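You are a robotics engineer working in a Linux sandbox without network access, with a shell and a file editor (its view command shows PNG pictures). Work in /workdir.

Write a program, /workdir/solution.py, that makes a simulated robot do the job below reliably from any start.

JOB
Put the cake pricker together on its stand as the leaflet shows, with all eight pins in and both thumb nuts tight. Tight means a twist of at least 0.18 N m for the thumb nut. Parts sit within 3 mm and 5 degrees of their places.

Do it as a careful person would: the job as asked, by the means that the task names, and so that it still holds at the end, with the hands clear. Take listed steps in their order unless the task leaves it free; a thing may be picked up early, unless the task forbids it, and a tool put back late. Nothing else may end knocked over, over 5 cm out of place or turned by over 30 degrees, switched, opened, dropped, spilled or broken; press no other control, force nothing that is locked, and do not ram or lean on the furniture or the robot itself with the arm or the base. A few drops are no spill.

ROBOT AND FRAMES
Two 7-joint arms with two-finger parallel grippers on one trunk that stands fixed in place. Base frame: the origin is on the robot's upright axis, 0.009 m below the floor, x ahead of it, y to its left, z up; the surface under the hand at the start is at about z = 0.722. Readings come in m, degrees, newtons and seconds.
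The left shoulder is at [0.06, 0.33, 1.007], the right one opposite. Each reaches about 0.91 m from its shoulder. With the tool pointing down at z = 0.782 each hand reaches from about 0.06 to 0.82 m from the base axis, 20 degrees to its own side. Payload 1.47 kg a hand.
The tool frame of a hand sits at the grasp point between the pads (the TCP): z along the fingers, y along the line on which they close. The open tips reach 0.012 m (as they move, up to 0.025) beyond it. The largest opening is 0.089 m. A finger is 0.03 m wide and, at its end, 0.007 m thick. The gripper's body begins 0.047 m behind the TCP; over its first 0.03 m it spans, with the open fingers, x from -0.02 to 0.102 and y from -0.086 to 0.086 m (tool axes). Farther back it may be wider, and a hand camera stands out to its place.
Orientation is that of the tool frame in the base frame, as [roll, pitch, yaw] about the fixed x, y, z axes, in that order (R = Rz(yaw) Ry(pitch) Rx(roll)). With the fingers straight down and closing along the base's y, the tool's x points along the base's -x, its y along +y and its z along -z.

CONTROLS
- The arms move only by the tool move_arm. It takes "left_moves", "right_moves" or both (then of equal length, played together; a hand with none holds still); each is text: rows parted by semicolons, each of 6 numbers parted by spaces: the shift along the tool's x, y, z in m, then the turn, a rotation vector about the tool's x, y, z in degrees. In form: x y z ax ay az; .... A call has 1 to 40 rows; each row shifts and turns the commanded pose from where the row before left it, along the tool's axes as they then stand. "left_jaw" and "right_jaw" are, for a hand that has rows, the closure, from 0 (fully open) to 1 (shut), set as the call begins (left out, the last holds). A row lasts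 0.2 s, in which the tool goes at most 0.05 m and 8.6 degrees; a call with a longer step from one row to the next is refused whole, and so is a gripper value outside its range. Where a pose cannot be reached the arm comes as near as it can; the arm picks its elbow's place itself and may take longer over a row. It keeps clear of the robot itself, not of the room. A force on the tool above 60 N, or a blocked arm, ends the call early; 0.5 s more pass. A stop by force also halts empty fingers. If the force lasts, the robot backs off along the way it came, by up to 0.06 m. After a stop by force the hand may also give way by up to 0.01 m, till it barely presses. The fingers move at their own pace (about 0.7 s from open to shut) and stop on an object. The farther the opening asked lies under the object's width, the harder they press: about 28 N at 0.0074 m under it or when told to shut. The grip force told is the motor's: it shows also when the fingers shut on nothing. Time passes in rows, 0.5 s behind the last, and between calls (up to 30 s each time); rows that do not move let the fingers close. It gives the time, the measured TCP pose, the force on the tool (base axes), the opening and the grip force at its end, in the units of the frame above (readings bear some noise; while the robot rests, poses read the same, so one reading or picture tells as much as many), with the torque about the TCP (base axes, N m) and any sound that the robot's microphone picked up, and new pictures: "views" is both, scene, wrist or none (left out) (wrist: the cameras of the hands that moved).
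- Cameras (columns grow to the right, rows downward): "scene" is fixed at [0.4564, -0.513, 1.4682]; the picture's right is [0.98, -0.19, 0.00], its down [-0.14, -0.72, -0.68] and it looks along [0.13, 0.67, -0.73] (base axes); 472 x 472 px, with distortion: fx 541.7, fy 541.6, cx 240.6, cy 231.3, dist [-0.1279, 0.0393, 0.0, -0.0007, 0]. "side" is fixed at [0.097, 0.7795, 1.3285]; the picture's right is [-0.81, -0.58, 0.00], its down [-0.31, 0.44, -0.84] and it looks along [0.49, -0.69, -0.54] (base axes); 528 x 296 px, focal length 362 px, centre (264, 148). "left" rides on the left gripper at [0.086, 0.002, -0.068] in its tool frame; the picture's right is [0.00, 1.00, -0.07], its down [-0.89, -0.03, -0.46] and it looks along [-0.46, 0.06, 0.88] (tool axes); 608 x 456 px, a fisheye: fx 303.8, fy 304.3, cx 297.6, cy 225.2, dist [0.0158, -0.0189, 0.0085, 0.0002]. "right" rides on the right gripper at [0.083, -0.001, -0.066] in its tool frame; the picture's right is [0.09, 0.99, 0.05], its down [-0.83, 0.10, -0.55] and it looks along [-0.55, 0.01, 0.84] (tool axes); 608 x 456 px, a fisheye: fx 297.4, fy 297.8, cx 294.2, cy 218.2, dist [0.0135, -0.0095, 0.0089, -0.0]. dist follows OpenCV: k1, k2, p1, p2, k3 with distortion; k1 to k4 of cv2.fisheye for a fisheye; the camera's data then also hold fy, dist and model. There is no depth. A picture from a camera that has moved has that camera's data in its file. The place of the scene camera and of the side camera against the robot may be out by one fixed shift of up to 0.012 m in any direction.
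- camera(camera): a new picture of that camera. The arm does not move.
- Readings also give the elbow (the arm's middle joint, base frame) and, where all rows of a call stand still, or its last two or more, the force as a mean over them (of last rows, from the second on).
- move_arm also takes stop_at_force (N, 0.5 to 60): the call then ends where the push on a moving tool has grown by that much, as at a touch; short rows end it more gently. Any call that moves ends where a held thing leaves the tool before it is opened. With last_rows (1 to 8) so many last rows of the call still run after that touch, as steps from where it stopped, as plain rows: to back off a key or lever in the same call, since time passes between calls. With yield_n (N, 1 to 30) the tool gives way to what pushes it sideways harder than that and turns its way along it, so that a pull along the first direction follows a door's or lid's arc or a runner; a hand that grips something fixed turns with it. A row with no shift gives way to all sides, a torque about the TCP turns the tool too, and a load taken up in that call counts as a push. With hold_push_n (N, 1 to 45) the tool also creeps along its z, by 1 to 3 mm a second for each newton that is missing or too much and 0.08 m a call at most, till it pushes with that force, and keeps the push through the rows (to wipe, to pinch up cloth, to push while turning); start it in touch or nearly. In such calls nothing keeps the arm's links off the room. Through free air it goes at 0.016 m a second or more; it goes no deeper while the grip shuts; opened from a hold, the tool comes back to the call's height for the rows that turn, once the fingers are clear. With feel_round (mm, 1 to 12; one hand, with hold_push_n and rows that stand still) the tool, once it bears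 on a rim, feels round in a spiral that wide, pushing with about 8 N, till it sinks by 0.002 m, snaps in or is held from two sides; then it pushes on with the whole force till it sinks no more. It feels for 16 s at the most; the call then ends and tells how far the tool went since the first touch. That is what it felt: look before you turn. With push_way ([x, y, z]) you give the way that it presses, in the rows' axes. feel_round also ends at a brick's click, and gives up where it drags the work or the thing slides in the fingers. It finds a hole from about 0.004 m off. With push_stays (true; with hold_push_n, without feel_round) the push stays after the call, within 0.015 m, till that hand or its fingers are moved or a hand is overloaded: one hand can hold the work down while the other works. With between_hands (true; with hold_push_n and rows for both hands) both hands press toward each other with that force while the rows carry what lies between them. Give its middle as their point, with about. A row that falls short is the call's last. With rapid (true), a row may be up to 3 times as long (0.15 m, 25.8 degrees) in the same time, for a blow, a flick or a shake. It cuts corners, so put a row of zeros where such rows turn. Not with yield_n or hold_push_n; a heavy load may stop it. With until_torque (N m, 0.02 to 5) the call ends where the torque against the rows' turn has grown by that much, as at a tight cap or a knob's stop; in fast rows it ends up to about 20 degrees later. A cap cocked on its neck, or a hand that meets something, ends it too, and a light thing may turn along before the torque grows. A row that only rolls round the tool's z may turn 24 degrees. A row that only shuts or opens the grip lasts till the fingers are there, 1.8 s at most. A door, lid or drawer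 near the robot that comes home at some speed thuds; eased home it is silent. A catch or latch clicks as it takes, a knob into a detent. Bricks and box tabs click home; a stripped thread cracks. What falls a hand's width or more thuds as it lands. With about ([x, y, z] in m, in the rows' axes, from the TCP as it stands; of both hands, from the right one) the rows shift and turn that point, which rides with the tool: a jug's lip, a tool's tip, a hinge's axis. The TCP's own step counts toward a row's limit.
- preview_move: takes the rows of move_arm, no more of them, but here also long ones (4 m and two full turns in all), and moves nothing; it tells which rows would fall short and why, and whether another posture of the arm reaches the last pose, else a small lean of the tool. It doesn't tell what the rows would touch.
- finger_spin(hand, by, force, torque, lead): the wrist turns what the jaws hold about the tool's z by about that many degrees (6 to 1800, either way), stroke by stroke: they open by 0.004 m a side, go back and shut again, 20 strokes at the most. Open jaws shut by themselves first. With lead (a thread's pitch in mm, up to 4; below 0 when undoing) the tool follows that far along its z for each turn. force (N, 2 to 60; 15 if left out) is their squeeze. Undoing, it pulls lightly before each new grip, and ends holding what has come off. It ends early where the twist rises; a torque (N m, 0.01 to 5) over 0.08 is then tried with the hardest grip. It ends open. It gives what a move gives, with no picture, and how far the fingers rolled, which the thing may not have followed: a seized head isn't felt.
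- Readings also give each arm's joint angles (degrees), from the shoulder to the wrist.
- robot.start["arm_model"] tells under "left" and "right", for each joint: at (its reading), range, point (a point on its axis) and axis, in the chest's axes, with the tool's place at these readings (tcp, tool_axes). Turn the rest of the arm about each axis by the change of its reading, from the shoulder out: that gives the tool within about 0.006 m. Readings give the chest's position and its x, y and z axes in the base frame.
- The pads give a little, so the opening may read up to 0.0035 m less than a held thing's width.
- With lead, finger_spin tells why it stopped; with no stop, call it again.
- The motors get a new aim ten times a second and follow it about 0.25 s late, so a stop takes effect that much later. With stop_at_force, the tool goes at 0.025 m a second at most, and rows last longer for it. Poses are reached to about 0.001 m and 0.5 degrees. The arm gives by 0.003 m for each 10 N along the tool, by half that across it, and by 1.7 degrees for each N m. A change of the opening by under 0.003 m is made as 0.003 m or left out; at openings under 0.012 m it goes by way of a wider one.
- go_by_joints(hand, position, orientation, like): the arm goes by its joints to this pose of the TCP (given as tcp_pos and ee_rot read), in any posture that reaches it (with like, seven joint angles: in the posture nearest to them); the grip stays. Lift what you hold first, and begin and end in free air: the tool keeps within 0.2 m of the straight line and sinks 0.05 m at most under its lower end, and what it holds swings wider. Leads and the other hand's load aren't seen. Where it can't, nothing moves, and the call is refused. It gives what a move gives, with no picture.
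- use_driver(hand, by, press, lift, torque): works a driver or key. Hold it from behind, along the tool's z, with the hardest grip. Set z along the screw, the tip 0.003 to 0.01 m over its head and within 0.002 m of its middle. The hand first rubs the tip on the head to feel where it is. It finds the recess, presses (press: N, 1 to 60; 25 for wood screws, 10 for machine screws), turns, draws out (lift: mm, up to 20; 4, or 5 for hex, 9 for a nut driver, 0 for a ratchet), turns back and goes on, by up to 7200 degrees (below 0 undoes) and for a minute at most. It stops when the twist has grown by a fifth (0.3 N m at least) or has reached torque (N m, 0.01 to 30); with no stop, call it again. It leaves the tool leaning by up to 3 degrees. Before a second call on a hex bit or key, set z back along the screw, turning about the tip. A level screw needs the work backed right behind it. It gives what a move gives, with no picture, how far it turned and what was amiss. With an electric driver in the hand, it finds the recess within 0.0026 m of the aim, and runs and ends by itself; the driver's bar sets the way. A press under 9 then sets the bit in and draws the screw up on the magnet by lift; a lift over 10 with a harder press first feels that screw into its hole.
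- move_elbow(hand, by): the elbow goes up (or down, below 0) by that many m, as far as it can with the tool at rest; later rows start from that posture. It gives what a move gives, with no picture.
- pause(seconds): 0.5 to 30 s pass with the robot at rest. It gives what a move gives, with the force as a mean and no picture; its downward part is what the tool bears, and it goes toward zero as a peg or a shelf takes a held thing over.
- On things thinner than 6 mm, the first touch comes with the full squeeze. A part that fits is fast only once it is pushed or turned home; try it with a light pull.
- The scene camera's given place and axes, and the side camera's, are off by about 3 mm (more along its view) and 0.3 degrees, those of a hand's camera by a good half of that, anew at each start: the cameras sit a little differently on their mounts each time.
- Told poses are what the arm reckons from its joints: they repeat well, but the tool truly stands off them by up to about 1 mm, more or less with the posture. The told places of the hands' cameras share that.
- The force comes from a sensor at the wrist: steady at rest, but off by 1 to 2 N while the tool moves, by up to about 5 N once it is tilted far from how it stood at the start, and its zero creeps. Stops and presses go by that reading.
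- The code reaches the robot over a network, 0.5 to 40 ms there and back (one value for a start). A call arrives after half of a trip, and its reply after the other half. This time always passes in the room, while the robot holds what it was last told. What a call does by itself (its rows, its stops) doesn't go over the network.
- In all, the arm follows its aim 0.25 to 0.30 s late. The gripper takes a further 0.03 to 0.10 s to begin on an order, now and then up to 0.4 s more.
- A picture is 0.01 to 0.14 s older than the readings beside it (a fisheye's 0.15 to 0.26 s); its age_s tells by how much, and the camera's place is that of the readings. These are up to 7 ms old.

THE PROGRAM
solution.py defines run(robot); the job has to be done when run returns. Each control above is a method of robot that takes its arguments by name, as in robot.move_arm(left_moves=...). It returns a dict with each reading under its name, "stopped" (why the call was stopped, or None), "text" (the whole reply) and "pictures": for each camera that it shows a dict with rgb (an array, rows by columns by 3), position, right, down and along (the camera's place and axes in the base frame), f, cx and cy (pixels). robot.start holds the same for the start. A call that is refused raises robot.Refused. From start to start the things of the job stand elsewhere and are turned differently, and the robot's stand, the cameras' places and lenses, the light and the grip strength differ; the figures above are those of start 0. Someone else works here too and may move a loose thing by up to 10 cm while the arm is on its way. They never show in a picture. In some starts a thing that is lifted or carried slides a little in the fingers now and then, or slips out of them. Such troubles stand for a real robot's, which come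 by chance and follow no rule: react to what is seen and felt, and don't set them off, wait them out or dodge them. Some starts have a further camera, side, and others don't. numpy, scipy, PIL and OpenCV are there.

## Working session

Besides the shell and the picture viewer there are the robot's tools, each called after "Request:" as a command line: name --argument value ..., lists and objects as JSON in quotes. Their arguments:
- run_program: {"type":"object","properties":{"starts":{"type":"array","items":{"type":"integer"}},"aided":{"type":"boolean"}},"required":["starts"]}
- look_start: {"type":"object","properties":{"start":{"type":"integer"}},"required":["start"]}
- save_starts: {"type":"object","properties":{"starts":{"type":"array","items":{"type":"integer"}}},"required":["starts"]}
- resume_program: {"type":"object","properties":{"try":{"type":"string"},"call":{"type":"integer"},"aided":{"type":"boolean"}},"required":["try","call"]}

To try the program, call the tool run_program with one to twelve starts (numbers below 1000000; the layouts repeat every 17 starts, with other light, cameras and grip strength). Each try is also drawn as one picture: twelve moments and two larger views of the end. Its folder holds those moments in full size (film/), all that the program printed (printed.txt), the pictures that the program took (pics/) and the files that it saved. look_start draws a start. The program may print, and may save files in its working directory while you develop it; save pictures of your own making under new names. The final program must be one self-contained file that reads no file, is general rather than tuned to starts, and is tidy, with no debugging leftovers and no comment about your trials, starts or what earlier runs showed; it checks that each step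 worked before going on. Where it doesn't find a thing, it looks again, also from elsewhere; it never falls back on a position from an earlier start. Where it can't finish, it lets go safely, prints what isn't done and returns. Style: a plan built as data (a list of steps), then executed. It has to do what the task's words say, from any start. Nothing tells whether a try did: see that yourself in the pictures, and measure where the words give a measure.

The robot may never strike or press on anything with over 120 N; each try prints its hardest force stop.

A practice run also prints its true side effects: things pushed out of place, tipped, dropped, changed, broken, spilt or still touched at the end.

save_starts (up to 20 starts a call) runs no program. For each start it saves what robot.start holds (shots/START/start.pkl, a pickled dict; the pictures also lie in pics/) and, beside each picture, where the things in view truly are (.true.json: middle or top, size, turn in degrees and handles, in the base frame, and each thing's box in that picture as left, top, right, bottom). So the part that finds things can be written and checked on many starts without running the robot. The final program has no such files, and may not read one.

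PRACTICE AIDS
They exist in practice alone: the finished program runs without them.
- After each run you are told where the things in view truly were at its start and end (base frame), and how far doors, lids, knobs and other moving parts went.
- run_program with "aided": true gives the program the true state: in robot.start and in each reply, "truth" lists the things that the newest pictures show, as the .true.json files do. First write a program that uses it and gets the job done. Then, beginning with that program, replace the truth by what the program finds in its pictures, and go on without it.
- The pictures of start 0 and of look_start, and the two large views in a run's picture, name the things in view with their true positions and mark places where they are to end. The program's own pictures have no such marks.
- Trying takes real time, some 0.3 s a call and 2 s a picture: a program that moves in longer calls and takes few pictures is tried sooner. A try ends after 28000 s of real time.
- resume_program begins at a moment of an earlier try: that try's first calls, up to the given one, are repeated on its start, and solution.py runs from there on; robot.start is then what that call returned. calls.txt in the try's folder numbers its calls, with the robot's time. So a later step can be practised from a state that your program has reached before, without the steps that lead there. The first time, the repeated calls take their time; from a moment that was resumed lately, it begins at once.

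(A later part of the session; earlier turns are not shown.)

```bash
cd /workdir; cat dev/build.sh; cat dev/ed.py; cat dev/lib.py; cat dev/heldset.py; cat dev/t2.sh; cat dev/mont.py; cat dev/crop.py; ls dev; ls
```

```text
#!/bin/bash
# build.sh [RESUME tuple] [UPTO]
cd /workdir; (cat src/*.py dev/shim.py; echo; echo "RESUME = ${1:-None}; UPTO = ${2:-99}"; cat dev/shim2.py $3) > solution.py; python3 -m pyflakes solution.py 2>/dev/null; python3 -c "import ast;ast.parse(open('solution.py').read())"
def sub(p, a, b):
    import glob
    p=glob.glob('/workdir/src/'+p+'*')[0] if '/' not in p else p
    s=open(p).read(); assert s.count(a)==1, (p, a, s.count(a)); open(p,'w').write(s.replace(a,b))
def between(p, a, b, new):
    import glob
    p=glob.glob('/workdir/src/'+p+'*')[0] if '/' not in p else p
    s=open(p).read(); i=s.index(a); j=s.index(b,i) if b else len(s); open(p,'w').write(s[:i]+new+s[j:])
import sys,glob,pickle,json,time
sys.path.insert(0,'/workdir/dev')
from cam import readlog
exec(compile(''.join(open(f).read() for f in sorted(glob.glob('/workdir/src/*.py'))),'/workdir/solution.py','exec'))
np.set_printoptions(precision=2,suppress=True,linewidth=170)
def rawview(r,h): return View(r['pictures'][h],Pose(r[h+'_tcp_pos'],Rotation.from_euler('xyz',r[h+'_ee_rot'],degrees=True).as_matrix()),r[h+'_width'])
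class Run:
    def __init__(s,name):
        s.L=readlog(name); s.cal={}
        for h in('left','right'):
            vs=[rawview(r,h) for _,_,r in s.L if h in r['pictures'] and r.get(h+'_width',0)>0.088][:4]
            if vs: s.cal[h]=(mount_error(vs),colour_gains(vs))
    def view(s,i,h=None):
        r=s.L[i][2]; h=h or [c for c in r['pictures'] if c in s.cal][0]
        v=rawview(r,h); v.place=v.place+v.tool.axes@s.cal[h][0]; v.rgb=v.rgb*s.cal[h][1]; return v
def truth(s,name):
    th={}
    for k in (s%17,s%17+17,s%17+34):
        for f in glob.glob(f'/workdir/shots/{k}/pics/*.true.json'):
            for t in json.load(open(f))['things']:
                if t['name']==name and all(norm(np.subtract(c,t['centre']))>0.004 for c in th): th[tuple(t['centre'])]=t
    return list(th.values())
def scales(s):
    t=truth(s,'pricker stand')[0]; p=truth(s,'pricker pin')[0]
    return np.array([t['size'][0]/0.188]*2+[(t['size'][2]+p['size'][2])/0.129]),t['foot_top_z'][0]
def draw(v,items=(),K=2):
    im=cv2.resize(np.clip(v.rgb[...,::-1],0,255).astype(np.uint8),None,fx=K,fy=K,interpolation=cv2.INTER_CUBIC)
    for px,c in items:
        for p in np.atleast_2d(px): cv2.circle(im,tuple(int(a) for a in (p+.5)*K),1,c,-1)
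    return im
class Done(BaseException): pass
class Replay:
    class Refused(Exception): pass
    def __init__(s,name,upto=10**9): s.L=readlog(name); s.start=s.L[0][2]; s.n=0; s.upto=min(upto,len(s.L)-1)
    def __getattr__(s,name):
        def call(**a):
            if s.n>=s.upto: raise Done()
            s.n+=1; n,args,r=s.L[s.n]
            if n!=name or set(a)!=set(args): print('diverged at',s.n,name,list(a),n,list(args)); raise Done()
            if r.get('refused'): raise s.Refused(r['text'])
            return r
        return call
import sys,os; sys.path.insert(0,'/workdir/dev')
from lib import *
def build(names):
    out=[]
    for n in names:
        R=Run(n); L=R.L
        for i,(nm,a,r) in enumerate(L):
            for h in R.cal:
                if nm=='move_arm' and h in r['pictures'] and 0.008<r[h+'_width']<0.013 and i+2<len(L) and L[i+2][1].get('stop_at_force')==2.5:
                    j=i+2; first=np.array(L[i+1][2][h+'_tcp_pos']); k=1
                    while L[j+2][1].get('stop_at_force')==2.5: j+=2; k+=1
                    v=R.view(i,h); off=(np.array(L[j][2][h+'_tcp_pos'])-first)@turn(UP,tool_heading(v.tool.axes))
                    out.append((n,i,h,r['pictures'][h],r[h+'_tcp_pos'],r[h+'_ee_rot'],r[h+'_width'],R.cal[h],k,off[:2]*1000))
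    return out
def load():
    for n,i,h,p,pos,rot,w,cal,k,off in pickle.load(open('/tmp/held.pkl','rb')):
        yield n,i,View(p,Pose(pos,Rotation.from_euler('xyz',rot,degrees=True).as_matrix()),w).corrected(*cal),k,off
if __name__=='__main__':
    pickle.dump(build(['29_%d'%s for s in (18,22,24,25,26,27,28,20)]+['16_0','16_2','16_4','16_6']),open('/tmp/held.pkl','wb'))
#!/bin/bash
# compact trace: no joints
dev/tr.sh $1 $2 $3 600 | sed -E 's/ \[-?[0-9]+,-?[0-9]+,-?[0-9]+,-?[0-9]+,-?[0-9]+,-?[0-9]+,-?[0-9]+\]//; s/ \["TOUCH[0-9]*"\]//' | cut -c1-${4:-200}
import sys,cv2,numpy as np
from cam import load
out=sys.argv[1]; cols=int(sys.argv[2]); sc=float(sys.argv[3]); ims=[]
for f in sys.argv[4:]:
    im=cv2.imread(f) if f.endswith('png') else load(f).rgb[...,::-1].copy()
    im=cv2.resize(im,None,fx=sc,fy=sc,interpolation=cv2.INTER_CUBIC if sc>1 else cv2.INTER_AREA)
    cv2.putText(im,f[-24:],(3,12),0,0.42,(0,255,255),1)
    ims.append(im)
h=max(i.shape[0] for i in ims); w=max(i.shape[1] for i in ims)
M=np.zeros((h*((len(ims)+cols-1)//cols),w*cols,3),np.uint8)
for k,i in enumerate(ims): M[k//cols*h:k//cols*h+i.shape[0],k%cols*w:k%cols*w+i.shape[1]]=i
cv2.imwrite(out,M)
import sys,cv2,numpy as np
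sys.path.insert(0,'dev')
from cam import load
# out cols size  file,x,y,half ...
out=sys.argv[1]; cols=int(sys.argv[2]); S=int(sys.argv[3]); ims=[]
for a in sys.argv[4:]:
    f,x,y,h=a.split(','); x,y,h=int(x),int(y),int(h)
    im=cv2.copyMakeBorder(load(f).rgb[...,::-1].copy(),h,h,h,h,0)[y:y+2*h,x:x+2*h]
    im=cv2.resize(im,(S,S),interpolation=cv2.INTER_CUBIC)
    k=S/(2*h); st=10 if h<=40 else 20 if h<100 else 50
    for t in range((x-h)//st*st+st,x+h,st): cv2.line(im,(int((t-x+h+.5)*k),0),(int((t-x+h+.5)*k),6),(0,255,255)); cv2.putText(im,str(t),(int((t-x+h)*k)-8,17),0,0.35,(0,255,255))
    for t in range((y-h)//st*st+st,y+h,st): cv2.line(im,(0,int((t-y+h+.5)*k)),(6,int((t-y+h+.5)*k)),(0,255,255)); cv2.putText(im,str(t),(8,int((t-y+h+.5)*k)+3),0,0.35,(0,255,255))
    ims.append(im)
M=np.zeros((S*((len(ims)+cols-1)//cols),S*cols,3),np.uint8)
for k,i in enumerate(ims): M[k//cols*S:k//cols*S+S,k%cols*S:k%cols*S+S]=i
cv2.imwrite(out,M)
ba.py
base.py
build.sh
cam.py
chk.py
crop.py
e1.py
e2.py
e3.py
e4.py
e5.py
e6.py
e7.py
e8.py
ed.py
fing.py
fing2.py
heldset.py
lib.py
mkres.py
mont.py
pinset.py
res10.py
shim.py
shim2.py
t1.py
t2.py
t2.sh
tr.sh
x_check.py
x_undo.py
dev
pics
runs
shots
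solution.py
src
start0
summ.py
```

```bash
cd /workdir; cat dev/x_check.py; cat dev/x_undo.py; cat dev/pinset.py; ls runs 2>/dev/null | tail -30; df -h /workdir /tmp
```

```text
_plan = make_plan
def _undo(self, number):
    hand = self.nearest_hand(self.stud(number))
    self.watch(hand, opening=0.04)
    gap = self.look_at_stud(hand, number)
    self.reach_round(hand, hand.aim.raised(3 * MM - 0.04), NUT_HEIGHT, 2 * MM)
    hand.call("finger_spin", hand=hand.side, by=-170, force=15, torque=0.6, lead=-0.8)
    hand.aim = hand.pose
    hand.release()
    self.clear_hands()
def make_plan():
    return _plan() + [Step("UNDO", _undo, (n,)) for n in (0, 1)]


def _tighten(self, number):
    hand, gap = self.reach_nut(number)
    y = self.stud(number)[1]
    def yaws():
        t = hand.robot.camera(camera='scene').get('truth') or []
        t += hand.robot.camera(camera=hand.side).get('truth') or []
        return {q['name'][-3:]: q['yaw'] for q in t if 'cover' in q['name'] or 'nut' in q['name'] and abs(q['centre'][1] - y) < 0.03}
    base = hand.aim
    def spin(by, torque):
        r = hand.call("finger_spin", hand=hand.side, by=by, force=15, torque=torque, lead=0.8 * np.sign(by))
        print(by, torque, r.get('fingers rolled'), r.get('strokes'), (r['stopped'] or '')[:40], hand.reading('ee_rot')[2], hand.pose.place[2], yaws())
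        hand.aim = hand.pose
        hand.move(base)
    print(yaws())
    for t in TORQUES[number]:
        spin(90, t)
    spin(-120, 0.5)
    hand.release()
Job.tighten = _tighten
TORQUES = ((), ())
import sys; sys.path.insert(0,'/workdir/dev')
from lib import *
SET=[('27_4',(9,10,11),(12,13),(600.7,165.8,798),-13),('27_4',(26,27,28),(29,30),(602,165,799),-15),('27_4',(44,45,46),(47,48),(603.6,160,799),-22),
('27_4',(63,64,65),(69,70),(601,158,796),-52),('27_4',(84,85,86),(87,88),(607,148,796),-81),('26_4',(9,10,11),(12,13),(600.6,165.7,799),-12),('26_4',(23,24,25),(28,29),(519,168,795),36),
('24_3',(10,11,12),(13,),(631,51,792),-86),('24_3',(24,25,26),(27,),(631,51,792),-86),('24_3',(38,39,40),(41,),(541,190,792),38),('24_3',(62,63,64),(65,),(578,137,792),-175),('25_3',(11,12,13),(14,15),(632,51,795),-86)]
def cases():
    last=None
    for n,a,b,h,t in SET:
        if n!=last: R=Run(n); last=n
        yield n,[R.view(i) for i in a],[R.view(i) for i in b],np.array(h)*MM,t
011_start0
012_start0
013_start0
014_start0
015_start1
015_start3
016_start0
016_start2
016_start4
016_start6
017_start6
018_start6
019_start6
020_start6
021_start6
022_start2
023_start3
024_start3
025_start3
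026_start4
027_start4
028_start4
029_start18
029_start20
029_start22
029_start24
029_start25
029_start26
029_start27
029_start28
Filesystem      Size  Used Avail Use% Mounted on
/dev/vda        252G  3.4G   78G   5% /
/dev/vda        252G  3.4G   78G   5% /
```

```bash
cd /workdir; cat dev/shim.py dev/shim2.py; cat dev/tr.sh; cat dev/cam.py; for s in 18 20 22 24 25 26 27 28; do echo == $s; cat runs/029_start$s/printed.txt | head -30; done; ls runs/029_start18; ls /tmp/held.pkl
```

```text
import pickle as _pickle
_run = run


class _Log:
    def __init__(self, robot):
        self._r, self.start, self.Refused, self._n = robot, robot.start, robot.Refused, 0
        self._f = open('log.pkl', 'wb')
        self._t = open('trace.txt', 'w')
        self._keep('start', {}, robot.start)

    def _keep(self, name, args, reply):
        slim = dict(reply)
        slim['pictures'] = {}
        for c, p in (reply.get('pictures') or {}).items():
            slim['pictures'][c] = dict(p, rgb=cv2.imencode('.png', np.ascontiguousarray(p['rgb']))[1])
        _pickle.dump((name, args, slim), self._f)
        self._f.flush()
        h = args.get('hand') or ('left' if 'left_moves' in args else 'right')
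        brief = {k: (v.count(';') + 1 if k.endswith('_moves') else round(v, 3) if isinstance(v, float) else v) for k, v in args.items()}
        extra = [l for l in reply.get('text', '').split('\n') if not l.startswith(('left_', 'right_', 't:', 'chest')) and 'joints allow' not in l]
        print(self._n, name, brief, reply.get('t'), *[reply.get(h + k) for k in ('_tcp_pos', '_ee_rot', '_contact_force', '_wrist_torque', '_width', '_gripper_force')],
              [round(a) for a in reply.get(h + '_joint angles', [])], reply.get('stopped') or '', extra or '', file=self._t, flush=True)

    def __getattr__(self, name):
        def call(**args):
            self._n += 1
            try:
                reply = getattr(self._r, name)(**args)
            except self._r.Refused as e:
                self._keep(name, args, {'text': 'REFUSED ' + str(e), 'refused': True})
                raise
            self._keep(name, args, reply)
            return reply
        return call


def run(robot):
    global _LOG
    _LOG = _Log(robot)
    _run(_LOG)


# ---- dev only: per-step snapshots, resume, fit notes
_carry = carry_out
_notes = open('notes.txt', 'w')
def _note(*a): print(_LOG._n, *a, file=_notes, flush=True)
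def _p(p): return '%s y%.2f t%.1f' % (np.round(p.place * 1000, 1), p.heading, p.tilt) if p is not None else None
_state = {'k': 0}
def carry_out(robot, job, step):
    k = _state['k']; _state['k'] += 1
    if RESUME:
        if k < RESUME[1]: return True
        if k == RESUME[1]:
            d, hands = _pickle.load(open(f'/workdir/runs/{RESUME[0]}/state{k}.pkl', 'rb'))
            def back(x):
                if isinstance(x, tuple) and x and isinstance(x[0], str) and x[0] == 'POSE': return Pose(*x[1:])
                if isinstance(x, tuple) and x and isinstance(x[0], str) and x[0] == 'LAYER': return [l for l in (STAND_LAYER, PLATE_LAYER, COVER_LAYER) if l.name == x[1]][0]
                if isinstance(x, dict): return {a: back(b) for a, b in x.items()}
                if isinstance(x, (list, tuple)): return type(x)(back(b) for b in x)
                return x
            job.__dict__.update(back(d))
            for s, (m, g) in hands.items(): job.hands[s].mount, job.hands[s].gains = m, g
    def plain(x):
        if isinstance(x, Pose): return ('POSE', x.place, x.axes, x.size)
        if isinstance(x, Layer): return ('LAYER', x.name)
        if isinstance(x, dict): return {a: plain(b) for a, b in x.items()}
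        if isinstance(x, list): return [plain(b) for b in x]
        if isinstance(x, tuple): return tuple(plain(b) for b in x)
        return x
    _pickle.dump((plain({a: b for a, b in job.__dict__.items() if a not in ('hands', 'tried')}), {s: (h.mount, h.gains) for s, h in job.hands.items()}), open(f'state{k}.pkl', 'wb'))
    _note('STEP', k, step.title)
    if k >= UPTO: return True
    return _carry(robot, job, step)
_succeeds = succeeds
def succeeds(robot, title, action, *a):
    ok = _succeeds(robot, title, action, *a)
    if not ok: print('   (call %d)' % _LOG._n); _note('FAILED', title)
    return ok
import sys as _sys
def _spy(f, name):
    def g(*a, **k):
        r = f(*a, **k); who = _sys._getframe(1).f_code.co_name
        if not who.startswith(('find_', '<')):
            guess = [x for x in a if isinstance(x, Pose)][0]
            _note('  ', who, name, _p(r[0]), 'd', np.round((r[0].place - guess.place) * 1000, 1), 'q%.2f' % r[1])
        return r
    return g
STAND_LAYER = STAND_LAYER._replace(fit=_spy(STAND_LAYER.fit, 'stand'))
PLATE_LAYER = PLATE_LAYER._replace(fit=_spy(PLATE_LAYER.fit, 'plate'))
COVER_LAYER = COVER_LAYER._replace(fit=_spy(COVER_LAYER.fit, 'cover'))
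fit_outline = _spy(fit_outline, '')
_stock, _choose = Job.take_stock, Job.choose_grasp
def _take_stock(j, *a):
    r = _stock(j, *a); _note('stock', r, np.round(j.size, 3), 'table %.4f' % j.table, _p(j.stand), [_p(p) for p in j.loose.values()], len(j.pins), np.round(np.multiply(j.strays, 1000)).tolist(), [_p(p) for p in j.nuts]); return r
def _choose_grasp(j, *a):
    c, r = _choose(j, *a)
    _note('   grasp', 'c%.0f' % c, *((_p(r.part), r.hand.side, 'h%.0f l%.0f' % (r.heading, r.lean)) if r else ())); return c, r
Job.take_stock, Job.choose_grasp = _take_stock, _choose_grasp
_shaft = find_shaft
def find_shaft(*a):
    r = _shaft(*a); _note('   shaft', np.round(a[1] * 1000, 1), 'h%.1f s%.1f q%.3f' % (bearing(r[0]), 90 - angle_between(r[0], UP), r[1])); return r
#!/bin/bash
# run-dir-glob  from to
sed -n "$(($2+1)),$(($3+1))p" runs/$1*/trace.txt | sed -e "s/move_arm //; s/'//g; s/_moves//; s/, /,/g; s/: /:/g; s/stopped in row \([0-9]*\) ([a-z ]*):the force on the tool changed by as much as was asked; the commanded pose now lies on the rows line,as far along as the tool got/TOUCH\1/g; s/,views:wrist/,V/; s/stop_at_force/saf/" | cut -c1-${4:-260}
import numpy as np, cv2, pickle, json
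class View:
    def __init__(self, p):
        self.rgb=np.asarray(p['rgb'])
        self.pos=np.array(p['position'],float)
        u,_,vt=np.linalg.svd(np.array([p['right'],p['down'],p['along']],float).T)
        self.axes=u@vt
        self.f=np.array([p['f'],p.get('fy',p['f'])],float); self.c=np.array([p['cx'],p['cy']],float)
        self.fish=p.get('model')=='fisheye'; self.k=np.array(p.get('dist',np.zeros(5)),float)
    def project(self,P):
        q=(np.asarray(P,float)-self.pos)@self.axes; k=self.k
        if self.fish:
            r=np.hypot(q[...,0],q[...,1])+1e-12; t=np.arctan2(r,q[...,2]); t2=t*t
            return q[...,:2]*(t*(1+t2*(k[0]+t2*(k[1]+t2*(k[2]+t2*k[3]))))/r)[...,None]*self.f+self.c
        x=q[...,0]/q[...,2]; y=q[...,1]/q[...,2]; r2=x*x+y*y; g=1+r2*(k[0]+r2*(k[1]+r2*k[4]))
        return np.stack([x*g+2*k[2]*x*y+k[3]*(r2+2*x*x),y*g+k[2]*(r2+2*y*y)+2*k[3]*x*y],-1)*self.f+self.c
    def rays(self,px):
        m=(np.asarray(px,float)-self.c)/self.f; k=self.k
        d=np.hypot(m[...,0],m[...,1])+1e-12; t=d.copy()
        for _ in range(8):
            t2=t*t; t=d/(1+t2*(k[0]+t2*(k[1]+t2*(k[2]+t2*k[3]))))
        return np.concatenate([m*(np.sin(t)/d)[...,None],np.cos(t)[...,None]],-1)@self.axes.T
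    def at(self,px,z):
        r=self.rays(px); return self.pos+r*((z-self.pos[2])/r[...,2])[...,None]
def load(f):
    if f.endswith('pkl'): return View(pickle.load(open(f,'rb'))['pic'])
    p=json.load(open(f[:-4]+'.json')); p['rgb']=cv2.imread(f)[...,::-1].copy(); return View(p)
def readlog(d):
    import glob
    if not d.startswith('runs'): d=glob.glob('runs/%03d_start%s'%(int(d.split('_')[0]),d.split('_')[1]) if '_' in d else f'runs/{int(d):03d}_*')[0]
    out=[]; f=open(d+'/log.pkl','rb')
    while True:
        try: n,a,r=pickle.load(f)
        except EOFError: return out
        for p in r['pictures'].values(): p['rgb']=cv2.imdecode(p['rgb'],1)
        out.append((n,a,r))
_load=load; _C={}
def load(f):
    if ':' in f:
        a=f.split(':')
        if a[0] not in _C: _C.clear(); _C[a[0]]=readlog(a[0])
        P=_C[a[0]][int(a[1])][2]['pictures']; return View(P[a[2]] if len(a)>2 else list(P.values())[0])
    return _load(f)
== 18
Could not put pin 1 into the front row: the left hand was stopped: stopped in row 9 (left hand): the held thing left the tool; the commanded pose is now the measured one.
   (call 78)
Thumb nut 1 holds against a twist of 0.2 N m.
Thumb nut 2 holds against a twist of 0.25 N m.
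The cake pricker is put together.
== 20
Could not put pin 1 into the back row: the left hand was stopped: stopped in row 9 (left hand): the held thing left the tool; the commanded pose is now the measured one.
   (call 39)
Could not put pin 1 into the back row: the left hand did not reach its pose.
   (call 66)
Could not put pin 1 into the back row: the left hand did not reach its pose.
   (call 90)
Could not put pin 1 into the back row: the left hand did not reach its pose.
   (call 118)
Could not put pin 2 into the back row: the left hand did not reach its pose.
   (call 155)
Could not put pin 2 into the back row: the left hand did not reach its pose.
   (call 179)
Could not put pin 2 into the back row: the left hand did not reach its pose.
   (call 207)
Could not put pin 2 into the back row: the left hand did not reach its pose.
   (call 232)
Could not put pin 3 into the back row: the left hand did not reach its pose.
   (call 268)
Could not put pin 3 into the back row: the left hand did not reach its pose.
   (call 296)
Could not put pin 3 into the back row: the left hand did not reach its pose.
   (call 321)
Could not put pin 3 into the back row: the left hand did not reach its pose.
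   (call 345)
Could not put pin 4 into the back row: the left hand did not reach its pose.
   (call 391)
Could not put pin 4 into the back row: the left hand did not reach its pose.
   (call 417)
Could not put pin 4 into the back row: the left hand did not reach its pose.
   (call 445)
== 22
Could not put the pin plate on the stand: the left hand was stopped: stopped in row 11 (left hand): the held thing left the tool; the commanded pose is now the measured one.
   (call 19)
Could not screw on thumb nut 1: the left hand was stopped: stopped in row 4 (left hand): the held thing left the tool; the commanded pose is now the measured one.
   (call 163)
Could not screw on thumb nut 1: the thumb nut met nothing where the stud should be.
   (call 329)
Could not screw on thumb nut 1: the thumb nut does not catch the thread.
   (call 504)
Could not screw on thumb nut 1: the thumb nut met nothing where the stud should be.
   (call 656)
Could not screw on thumb nut 1: the left hand did not reach its pose.
   (call 680)
Could not screw on thumb nut 1: the thumb nut does not catch the thread.
   (call 856)
Not done: screw on thumb nut 1; screw on thumb nut 2; tighten thumb nut 1; tighten thumb nut 2; take the hands clear; UNDO; UNDO.
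== 24
Thumb nut 1 holds against a twist of 0.2 N m.
Thumb nut 2 holds against a twist of 0.25 N m.
The cake pricker is put together.
== 25
Could not put pin 4 into the front row: the pin is not where it was.
   (call 114)
Could not put pin 4 into the front row: no pin is to be seen within reach.
   (call 152)
Could not put pin 4 into the front row: no pin is to be seen within reach.
   (call 182)
Could not put pin 4 into the front row: no pin is to be seen within reach.
   (call 208)
Could not put pin 4 into the front row: no pin is to be seen within reach.
   (call 234)
Could not put pin 4 into the front row: no pin is to be seen within reach.
   (call 273)
Not done: put pin 4 into the front row; put the cover on the pins; screw on thumb nut 1; screw on thumb nut 2; tighten thumb nut 1; tighten thumb nut 2; take the hands clear; UNDO; UNDO.
== 26
Could not put pin 2 into the back row: the pin is not where it was.
   (call 63)
Could not put pin 3 into the back row: the right hand did not reach its pose.
   (call 133)
Could not put pin 3 into the back row: the right hand did not reach its pose.
   (call 170)
Could not put pin 3 into the back row: the right hand did not reach its pose.
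   (call 207)
Thumb nut 1 holds against a twist of 0.25 N m.
Thumb nut 2 holds against a twist of 0.2 N m.
The cake pricker is put together.
== 27
Could not put the cover on the pins: the left hand was stopped: stopped in row 6 (left hand): the held thing left the tool; the commanded pose is now the measured one.
   (call 152)
Could not tighten thumb nut 1: the thumb nut still turns under 0.2 N m.
   (call 291)
Could not tighten thumb nut 1: the thumb nut still turns under 0.2 N m.
   (call 315)
Thumb nut 1 holds against a twist of 0.25 N m.
Thumb nut 2 holds against a twist of 0.2 N m.
The cake pricker is put together.
== 28
Could not put pin 2 into the front row: the pin does not sit in its hole.
   (call 156)
Could not put pin 2 into the front row: the left hand was stopped: stopped in row 4 (left hand): the force on the tool passed its limit at 60 N (the readings are from after the stop); the commanded pose is now the measured one.
   (call 179)
Could not put pin 2 into the front row: the left hand did not reach its pose.
   (call 202)
Could not put pin 2 into the front row: the right hand did not reach its pose.
   (call 228)
Could not put pin 3 into the front row: the left hand did not reach its pose.
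   (call 264)
Could not put pin 3 into the front row: the left hand did not reach its pose.
   (call 288)
Could not put pin 3 into the front row: the right hand did not reach its pose.
   (call 317)
Could not put pin 3 into the front row: the right hand did not reach its pose.
   (call 346)
Could not put pin 4 into the front row: the left hand did not reach its pose.
   (call 383)
Could not put pin 4 into the front row: the left hand did not reach its pose.
   (call 407)
Could not put pin 4 into the front row: the right hand did not reach its pose.
   (call 434)
Could not put pin 4 into the front row: the right hand did not reach its pose.
   (call 460)
Could not put pin 4 into the front row: the right hand did not reach its pose.
   (call 486)
Could not put pin 4 into the front row: the left hand did not reach its pose.
   (call 511)
Not done: put pin 4 into the front row; put the cover on the pins; screw on thumb nut 1; screw on thumb nut 2; tighten thumb nut 1; tighten thumb nut 2; take the hands clear; UNDO; UNDO.
calls.txt
film
film.png
log.pkl
notes.txt
pics
printed.txt
solution.py
state0.pkl
state1.pkl
state10.pkl
state11.pkl
state12.pkl
state13.pkl
state14.pkl
state15.pkl
state16.pkl
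state17.pkl
state2.pkl
state3.pkl
state4.pkl
state5.pkl
state6.pkl
state7.pkl
state8.pkl
state9.pkl
trace.txt
/tmp/held.pkl
```

View /workdir/start0/pics/000_scene.png

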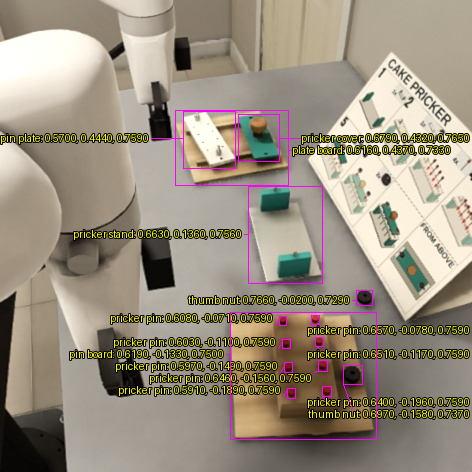

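```bash
cd /workdir; for a in "029_start18 75 79" "029_start20 36 40" "029_start22 16 20" "029_start22 160 164" "029_start27 149 153" "015_start3 133 137" "016_start4 205 209"; do echo == $a; dev/t2.sh $a 170; done; grep -l "held thing left" runs/*/trace.txt; grep -h "stock" runs/029_start{18,20,22,27,28,26,25}/notes.txt | cut -c1-330 | head -40
```

```text
== 029_start18 75 79
75 {left:8,saf:3} 187.6 [0.6359,-0.1255,0.7833] [-180.0,-7.7,-63.2] [0.0,0.4,0.1] [-0.04,0.0,0.0] 0.0212 0.0  
76 {left:3,left_jaw:1.0} 188.9 [0.6359,-0.1256,0.7834] [-180.0,-7.7,-63.2] [-0.1,0.0,0.2] [0.02,-0.01,0.0] 0.0104 27.7  
77 {left:7} 190.9 [0.6359,-0.1259,0.8428] [-180.0,-7.7,-63.2] [0.0,0.2,0.2] [-0.02,0.01,-0.01] 0.0104 28.0  
78 {left:15,V} 193.1 [0.5993,0.0835,0.8959] [-179.7,-8.1,-31.1] [-0.1,-0.2,0.0] [0.03,0.01,-0.01] 0.0 20.3 stopped in row 9 (left hand):the held thing left the tool; the 
79 {left:16} 196.9 [0.3997,0.5601,0.9783] [179.9,0.2,33.9] [0.2,-0.1,0.1] [0.02,0.04,0.01] 0.0 20.6  
== 029_start20 36 40
36 {left:8,saf:3} 101.2 [0.5948,-0.0745,0.8784] [179.9,0.1,-36.7] [0.0,0.3,0.2] [-0.02,0.0,0.0] 0.0208 0.1  
37 {left:3,left_jaw:1.0} 102.5 [0.5947,-0.0746,0.8785] [179.9,0.1,-36.7] [-0.3,-0.1,0.3] [-0.01,0.0,0.0] 0.0108 28.1  
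38 {left:8} 104.7 [0.5947,-0.0741,0.943] [179.9,0.1,-36.7] [-0.4,0.1,0.0] [0.0,-0.06,0.0] 0.0108 27.9  
39 {left:14,V} 107.2 [0.6318,0.13,1.005] [-180.0,0.1,-19.1] [-0.4,0.1,-0.2] [-0.01,-0.05,0.0] 0.0 22.7 stopped in row 9 (left hand):the held thing left the tool; the comm
40 {left:15} 110.8 [0.3998,0.56,1.0708] [-180.0,0.1,33.9] [0.2,0.2,0.1] [-0.01,0.04,0.0] 0.0 22.4  
== 029_start22 16 20
16 {left:6} 45.6 [0.5654,0.5576,0.7763] [179.9,-8.0,75.6] [0.0,0.4,-2.1] [-0.05,0.01,0.01] 0.052 27.6  
17 {left:7,V} 47.6 [0.5612,0.544,0.9023] [179.9,-8.0,75.6] [0.0,0.3,-2.1] [-0.04,0.0,0.01] 0.052 27.8  
18 {left:14,V} 51.0 [0.5483,0.2812,0.8356] [-179.8,-7.9,9.0] [0.0,0.5,-1.6] [-0.07,0.0,0.01] 0.052 27.3  
19 {left:16} 53.8 [0.6326,0.2935,0.8311] [180.0,-7.8,-68.1] [-0.3,-0.1,0.0] [-0.01,-0.05,0.0] 0.0 20.2 stopped in row 11 (left hand):the held thing left the tool; the com
20 {left:19} 58.1 [0.4001,0.5601,0.9784] [-179.8,-0.1,34.0] [-0.2,0.1,-0.1] [-0.01,-0.03,0.01] 0.0 20.1  
== 029_start22 160 164
160 {left:15,saf:3} 382.5 [0.7539,-0.0679,0.7271] [179.7,-24.0,-29.9] [-0.1,0.8,0.9] [-0.07,-0.01,0.0] 0.0396 0.2 TOUCH12
161 {left:3} 383.6 [0.7539,-0.0671,0.7306] [-179.9,-24.0,-30.0] [-0.1,0.5,0.4] [-0.07,-0.01,0.0] 0.0396 0.0  
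162 {left:3,left_jaw:1.0} 385.2 [0.7541,-0.0671,0.7307] [-179.9,-24.0,-30.0] [-0.2,0.6,0.7] [-0.06,0.0,0.01] 0.0229 28.6  
163 {left:20,V} 386.6 [0.7325,-0.055,0.8217] [-179.8,-24.0,-30.0] [-0.4,0.7,0.6] [-0.09,-0.02,0.0] 0.0 22.1 stopped in row 4 (left hand):the held thing left the tool; the
164 {left:24} 392.0 [0.4,0.5604,0.9782] [-179.9,0.1,34.1] [-0.1,0.3,-0.2] [-0.06,-0.05,0.01] 0.0 22.9  
== 029_start27 149 153
149 {left:3,left_jaw:1.0} 352.3 [0.7047,0.4444,0.7732] [-179.5,-2.2,-34.4] [0.1,0.5,0.2] [-0.13,0.07,0.0] 0.0368 27.6  
150 {left:6} 354.1 [0.7042,0.4443,0.8036] [-179.5,-2.1,-34.4] [-0.2,0.4,-1.3] [-0.08,-0.04,0.0] 0.0368 27.8  
151 {left:6,V} 355.8 [0.7011,0.4458,0.9079] [-179.4,-2.3,-34.5] [-0.1,0.2,-1.2] [-0.04,-0.02,0.0] 0.0368 27.9  
152 {left:12,V} 357.5 [0.6231,0.264,0.9083] [-179.5,-1.8,-18.1] [0.1,0.4,0.0] [-0.06,0.01,0.0] 0.0 22.3 stopped in row 6 (left hand):the held thing left the tool; the com
153 {left:12} 360.5 [0.3994,0.5601,0.9909] [-180.0,0.1,34.2] [-0.2,0.0,0.0] [-0.01,-0.04,-0.01] 0.0 23.0  
== 015_start3 133 137
133 {right:10,saf:3} 318.9 [0.6594,0.163,0.9033] [179.9,-24.1,39.7] [-0.5,0.1,0.2] [-0.07,-0.02,-0.05] 0.0109 28.3  
134 {right:3,right_jaw:0.788} 320.2 [0.6595,0.163,0.9034] [179.9,-24.1,39.7] [-0.6,0.1,0.3] [-0.02,-0.06,-0.04] 0.0188 0.0  
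135 {right:5} 321.8 [0.6592,0.1626,0.9383] [179.9,-24.1,39.7] [-0.2,0.6,0.3] [-0.08,0.0,-0.04] 0.0188 0.1  
136 {right:9,right_jaw:0.551,V} 324.1 [0.6135,0.1227,0.9797] [179.9,-24.1,39.7] [-0.3,0.7,0.3] [-0.09,-0.01,-0.05] 0.0399 0.2  
137 {right:16,right_jaw:0.0,V} 328.0 [0.5707,-0.3203,1.0569] [-180.0,-27.9,0.8] [-0.2,1.4,0.5] [-0.18,0.02,-0.1] 0.0888 0.0  
== 016_start4 205 209
205 {left:10,saf:3} 460.2 [0.6474,0.1586,0.8996] [180.0,-20.0,-16.2] [0.1,-0.3,-0.5] [0.05,0.03,0.01] 0.0117 27.7  
206 {left:3,left_jaw:0.779} 461.5 [0.6474,0.1586,0.8996] [180.0,-20.0,-16.2] [0.2,-0.5,-0.2] [0.09,0.02,0.02] 0.0203 0.1  
207 {left:5} 463.1 [0.647,0.1581,0.9348] [180.0,-20.0,-16.2] [0.0,-0.2,-0.2] [0.03,-0.01,-0.01] 0.0203 0.1  
208 {left:9,left_jaw:0.551,V} 465.4 [0.5886,0.1955,0.9723] [-179.9,-20.1,-14.5] [-0.2,-0.2,-0.3] [0.04,-0.03,-0.01] 0.0403 0.1  
209 {left:13} 468.7 [0.4197,0.5003,1.0691] [-179.8,0.0,25.2] [0.2,-0.2,-0.1] [0.02,0.04,-0.01] 0.0403 0.1  
runs/015_start3/trace.txt
runs/029_start18/trace.txt
runs/029_start20/trace.txt
runs/029_start22/trace.txt
runs/029_start27/trace.txt
11 stock True [0.97 0.97 0.99] table 0.6981 [637.8 162.5 755.6] y85.22 t0.0 ['[534.6 413.2 725.4] y-94.68 t0.1', '[637.1 408.3 722.6] y103.06 t1.7'] 8 [] ['[ 738.2 -150.9  720.2] y0.00 t0.0', '[695.5 -45.3 719.6] y0.00 t0.0']
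87 stock True [0.97 0.97 0.99] table 0.6981 [637.5 161.  755.4] y85.14 t0.0 ['[637.4 408.2 722. ] y103.03 t1.8'] 3 [[581.0, 1.0, 707.0]] ['[ 737.7 -150.7  721.3] y0.00 t0.0', '[695.3 -45.6 720.5] y0.00 t0.0']
11 stock False [1.007 1.007 1.085] table 0.7910 [678.3 174.8 853.9] y83.88 t0.0 ['[519.2 491.6 819.8] y64.98 t1.4', '[642.  485.1 817.6] y88.14 t1.3'] 8 [] ['[726.5 -48.9 813.4] y0.00 t0.0']
19 stock True [1.007 1.007 1.085] table 0.7910 [679.5 175.3 854. ] y83.67 t0.0 ['[519.2 491.5 819.4] y64.83 t1.4', '[642.2 485.1 817.4] y88.24 t1.3'] 8 [] ['[726.  -49.1 814.3] y0.00 t0.0', '[ 897.3 -263.1  805.7] y0.00 t0.0']
47 stock False [1.007 1.007 1.085] table 0.7910 [677.8 175.3 853.1] y83.61 t0.0 ['[641.9 484.4 819.1] y88.06 t1.4'] 7 [[632.0, 116.0, 808.0]] ['[726.1 -49.3 814.6] y0.00 t0.0']
56 stock True [1.007 1.007 1.085] table 0.7910 [678.5 175.5 853.1] y83.46 t0.0 ['[642.1 484.4 818.5] y88.21 t1.6'] 7 [[632.0, 116.0, 808.0], [1114.0, 38.0, 828.0]] ['[726.3 -49.5 815.1] y0.00 t0.0', '[ 897.5 -263.1  805.9] y0.00 t0.0']
75 stock False [1.007 1.007 1.085] table 0.7910 [677.5 175.9 853. ] y83.52 t0.0 ['[641.9 484.2 819.3] y88.11 t1.6'] 7 [[632.0, 117.0, 808.0]] ['[726.4 -49.1 814.4] y0.00 t0.0']
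83 stock True [1.007 1.007 1.085] table 0.7910 [677.8 175.6 853.1] y83.63 t0.0 ['[642.2 484.2 818.9] y88.28 t1.7'] 7 [[632.0, 117.0, 808.0]] ['[726.2 -49.2 814.1] y0.00 t0.0', '[ 897.6 -263.4  805. ] y0.00 t0.0']
99 stock False [1.007 1.007 1.085] table 0.7910 [677.3 175.1 853. ] y83.51 t0.0 ['[642.2 484.7 818.8] y88.12 t1.2'] 7 [[632.0, 117.0, 808.0]] ['[725.8 -48.8 814.3] y0.00 t0.0']
108 stock True [1.007 1.007 1.085] table 0.7910 [677.5 174.8 853.1] y83.62 t0.0 ['[642.3 484.7 818.6] y88.19 t1.4'] 7 [[632.0, 117.0, 808.0], [1116.0, 37.0, 822.0]] ['[725.9 -49.1 814.4] y0.00 t0.0', '[ 897.  -262.9  806.3] y0.00 t0.0']
127 stock False [1.007 1.007 1.085] table 0.7910 [676.9 175.4 852.9] y83.70 t0.0 ['[641.9 484.9 818.7] y88.13 t1.2'] 7 [[632.0, 117.0, 808.0]] ['[726.7 -48.9 814. ] y0.00 t0.0']
136 stock True [1.007 1.007 1.085] table 0.7910 [677.1 175.3 853.1] y83.67 t0.0 ['[642.  484.8 818.3] y88.22 t1.3'] 7 [[632.0, 117.0, 808.0]] ['[726.2 -49.1 814.4] y0.00 t0.0', '[ 897.3 -263.   806. ] y0.00 t0.0']
164 stock False [1.007 1.007 1.085] table 0.7910 [676.8 175.3 853.6] y83.46 t0.0 ['[641.9 484.6 818.5] y88.11 t1.2'] 6 [[632.0, 116.0, 807.0]] ['[726.4 -49.  813.5] y0.00 t0.0']
172 stock True [1.007 1.007 1.085] table 0.7910 [677.2 175.2 853.2] y83.43 t0.0 ['[642.1 484.4 818.1] y88.19 t1.3'] 6 [[632.0, 116.0, 807.0]] ['[726.2 -49.4 814. ] y0.00 t0.0', '[ 897.2 -263.2  806. ] y0.00 t0.0']
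188 stock False [1.007 1.007 1.085] table 0.7910 [676.5 175.1 853.1] y83.24 t0.0 ['[642.  485.1 818.8] y88.12 t1.3'] 6 [[632.0, 116.0, 807.0]] ['[726.2 -49.7 813.9] y0.00 t0.0']
197 stock True [1.007 1.007 1.085] table 0.7910 [677.3 174.7 853.4] y83.78 t0.0 ['[642.2 485.1 818.4] y88.26 t1.4'] 6 [[632.0, 116.0, 807.0], [1111.0, 38.0, 828.0]] ['[725.9 -49.3 814. ] y0.00 t0.0', '[ 897.7 -263.4  804.9] y0.00 t0.0']
216 stock False [1.007 1.007 1.085] table 0.7910 [676.2 174.  853.5] y83.02 t0.0 ['[642.2 484.  816.8] y88.10 t1.6'] 6 [[630.0, 116.0, 808.0]] ['[726.2 -50.  814.9] y0.00 t0.0']
224 stock True [1.007 1.007 1.085] table 0.7910 [676.4 174.3 853.3] y83.20 t0.0 ['[642.2 483.9 817.4] y88.25 t2.9'] 6 [[630.0, 116.0, 808.0]] ['[726.2 -49.7 814.7] y0.00 t0.0', '[ 897.5 -263.4  805.3] y0.00 t0.0']
241 stock False [1.007 1.007 1.085] table 0.7910 [676.2 174.9 853.3] y82.99 t0.0 ['[642.  484.7 818. ] y88.14 t1.4'] 6 [[631.0, 116.0, 808.0]] ['[726.  -49.4 813.9] y0.00 t0.0']
249 stock True [1.007 1.007 1.085] table 0.7910 [676.4 174.7 853.1] y83.08 t0.0 ['[642.1 484.5 817.7] y88.21 t2.0'] 6 [[631.0, 116.0, 808.0]] ['[726.1 -49.4 814.3] y0.00 t0.0', '[ 897.6 -263.2  805.7] y0.00 t0.0']
277 stock False [1.007 1.007 1.085] table 0.7910 [675.9 175.2 853.4] y83.17 t0.0 ['[641.9 484.5 819.1] y88.08 t1.3'] 5 [[630.0, 117.0, 808.0]] ['[726.2 -49.3 814.3] y0.00 t0.0']
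286 stock True [1.007 1.007 1.085] table 0.7910 [676.2 175.2 853.3] y83.33 t0.0 ['[642.  484.4 818.8] y88.17 t1.3'] 5 [[630.0, 117.0, 808.0], [1152.0, 53.0, 790.0]] ['[726.  -49.  814.2] y0.00 t0.0', '[ 897.3 -262.9  805.7] y0.00 t0.0']
306 stock False [1.007 1.007 1.085] table 0.7910 [676.1 175.  853.1] y82.83 t0.0 ['[642.1 484.7 818.3] y88.08 t1.2'] 5 [[631.0, 117.0, 809.0]] ['[726.6 -49.1 814.5] y0.00 t0.0']
314 stock True [1.007 1.007 1.085] table 0.7910 [676.2 174.8 853.1] y82.86 t0.0 ['[642.1 484.6 818.5] y88.18 t1.5'] 5 [[631.0, 117.0, 809.0]] ['[726.3 -49.4 814.4] y0.00 t0.0', '[ 897.5 -263.6  806.4] y0.00 t0.0']
330 stock False [1.007 1.007 1.085] table 0.7910 [677.7 175.6 853. ] y83.54 t0.0 ['[642.1 484.8 818.8] y88.07 t1.4'] 5 [[631.0, 116.0, 808.0]] ['[726.4 -49.1 814.2] y0.00 t0.0']
338 stock True [1.007 1.007 1.085] table 0.7910 [678.1 175.2 853.2] y83.47 t0.0 ['[642.2 484.6 818.3] y88.17 t1.4'] 5 [[631.0, 116.0, 808.0]] ['[726.2 -49.3 814.3] y0.00 t0.0', '[ 897.7 -263.4  805. ] y0.00 t0.0']
354 stock False [1.007 1.007 1.085] table 0.7910 [677.3 175.1 853.3] y83.30 t0.0 ['[642.  485.  818.5] y88.22 t1.1'] 5 [[630.0, 116.0, 807.0]] ['[726.7 -49.4 813.4] y0.00 t0.0']
363 stock True [1.007 1.007 1.085] table 0.7910 [677.5 175.2 853.4] y83.27 t0.0 ['[642.3 485.  818.1] y88.31 t1.4'] 5 [[630.0, 116.0, 807.0], [1151.0, 52.0, 795.0]] ['[726.2 -49.3 814.3] y0.00 t0.0', '[ 897.4 -262.8  805.6] y0.00 t0.0']
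401 stock False [1.007 1.007 1.085] table 0.7910 [676.2 175.4 853.6] y83.09 t0.0 ['[642.  484.7 818.7] y88.08 t1.3'] 4 [[630.0, 116.0, 807.0]] ['[726.5 -49.5 813.8] y0.00 t0.0']
409 stock True [1.007 1.007 1.085] table 0.7910 [676.8 175.2 853.4] y82.98 t0.0 ['[642.1 484.6 818.5] y88.20 t1.3'] 4 [[630.0, 116.0, 807.0]] ['[726.3 -49.3 813.9] y0.00 t0.0', '[ 897.5 -263.4  806.2] y0.00 t0.0']
427 stock False [1.007 1.007 1.085] table 0.7910 [675.8 174.9 853.4] y82.93 t0.0 ['[642.  484.7 818.6] y88.06 t1.4'] 4 [[629.0, 117.0, 807.0]] ['[726.4 -49.4 813.9] y0.00 t0.0']
435 stock True [1.007 1.007 1.085] table 0.7910 [676.1 174.6 853.4] y82.70 t0.0 ['[642.1 484.6 818.2] y88.13 t1.5'] 4 [[629.0, 117.0, 807.0], [1147.0, 285.0, 789.0]] ['[726.1 -49.3 814.5] y0.00 t0.0', '[ 897.5 -263.3  805.4] y0.00 t0.0']
454 stock False [1.007 1.007 1.085] table 0.7910 [676.9 175.2 853.3] y82.46 t0.0 ['[642.2 485.1 819. ] y88.23 t1.3'] 4 [[629.0, 117.0, 808.0]] ['[726.4 -49.  815.3] y0.00 t0.0']
464 stock True [1.007 1.007 1.085] table 0.7910 [677.2 175.  853.3] y82.86 t0.0 ['[642.4 485.  819. ] y88.35 t1.6'] 4 [[629.0, 117.0, 808.0], [1153.0, 51.0, 789.0]] ['[726.2 -49.3 814.8] y0.00 t0.0', '[ 897.3 -263.3  805.8] y0.00 t0.0']
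483 stock False [1.007 1.007 1.085] table 0.7910 [675.8 175.2 853.3] y82.94 t0.0 ['[641.8 484.7 819. ] y88.08 t1.3'] 4 [[629.0, 117.0, 807.0]] ['[726.8 -49.1 813.8] y0.00 t0.0']
491 stock True [1.007 1.007 1.085] table 0.7910 [676.  175.  853.3] y83.01 t0.0 ['[642.  484.6 818.6] y88.16 t1.5'] 4 [[629.0, 117.0, 807.0], [1154.0, 52.0, 788.0]] ['[726.2 -49.2 814.3] y0.00 t0.0', '[ 897.2 -263.2  806.2] y0.00 t0.0']
538 stock False [1.007 1.007 1.085] table 0.7910 [676.  174.8 853.3] y82.79 t0.0 ['[642.  484.2 819. ] y88.10 t1.4'] 3 [[629.0, 116.0, 808.0]] ['[726.6 -49.  814.3] y0.00 t0.0']
547 stock True [1.007 1.007 1.085] table 0.7910 [676.1 174.4 853.1] y82.88 t0.0 ['[642.  484.1 819. ] y88.20 t2.0'] 3 [[629.0, 116.0, 808.0]] ['[726.4 -49.3 814.5] y0.00 t0.0', '[ 897.3 -263.1  806.6] y0.00 t0.0']
563 stock False [1.007 1.007 1.085] table 0.7910 [675.6 174.  853.2] y82.49 t0.0 ['[642.1 484.5 818.9] y88.10 t1.3'] 3 [[628.0, 116.0, 808.0]] ['[726.4 -49.2 814.1] y0.00 t0.0']
572 stock True [1.007 1.007 1.085] table 0.7910 [675.9 173.7 853.5] y82.63 t0.0 ['[642.2 484.4 818.5] y88.17 t1.6'] 3 [[628.0, 116.0, 808.0], [1117.0, 38.0, 822.0], [1160.0, 78.0, 790.0]] ['[726.2 -49.3 814.3] y0.00 t0.0', '[ 897.3 -263.1  805.7] y0.00 t0.0']
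```

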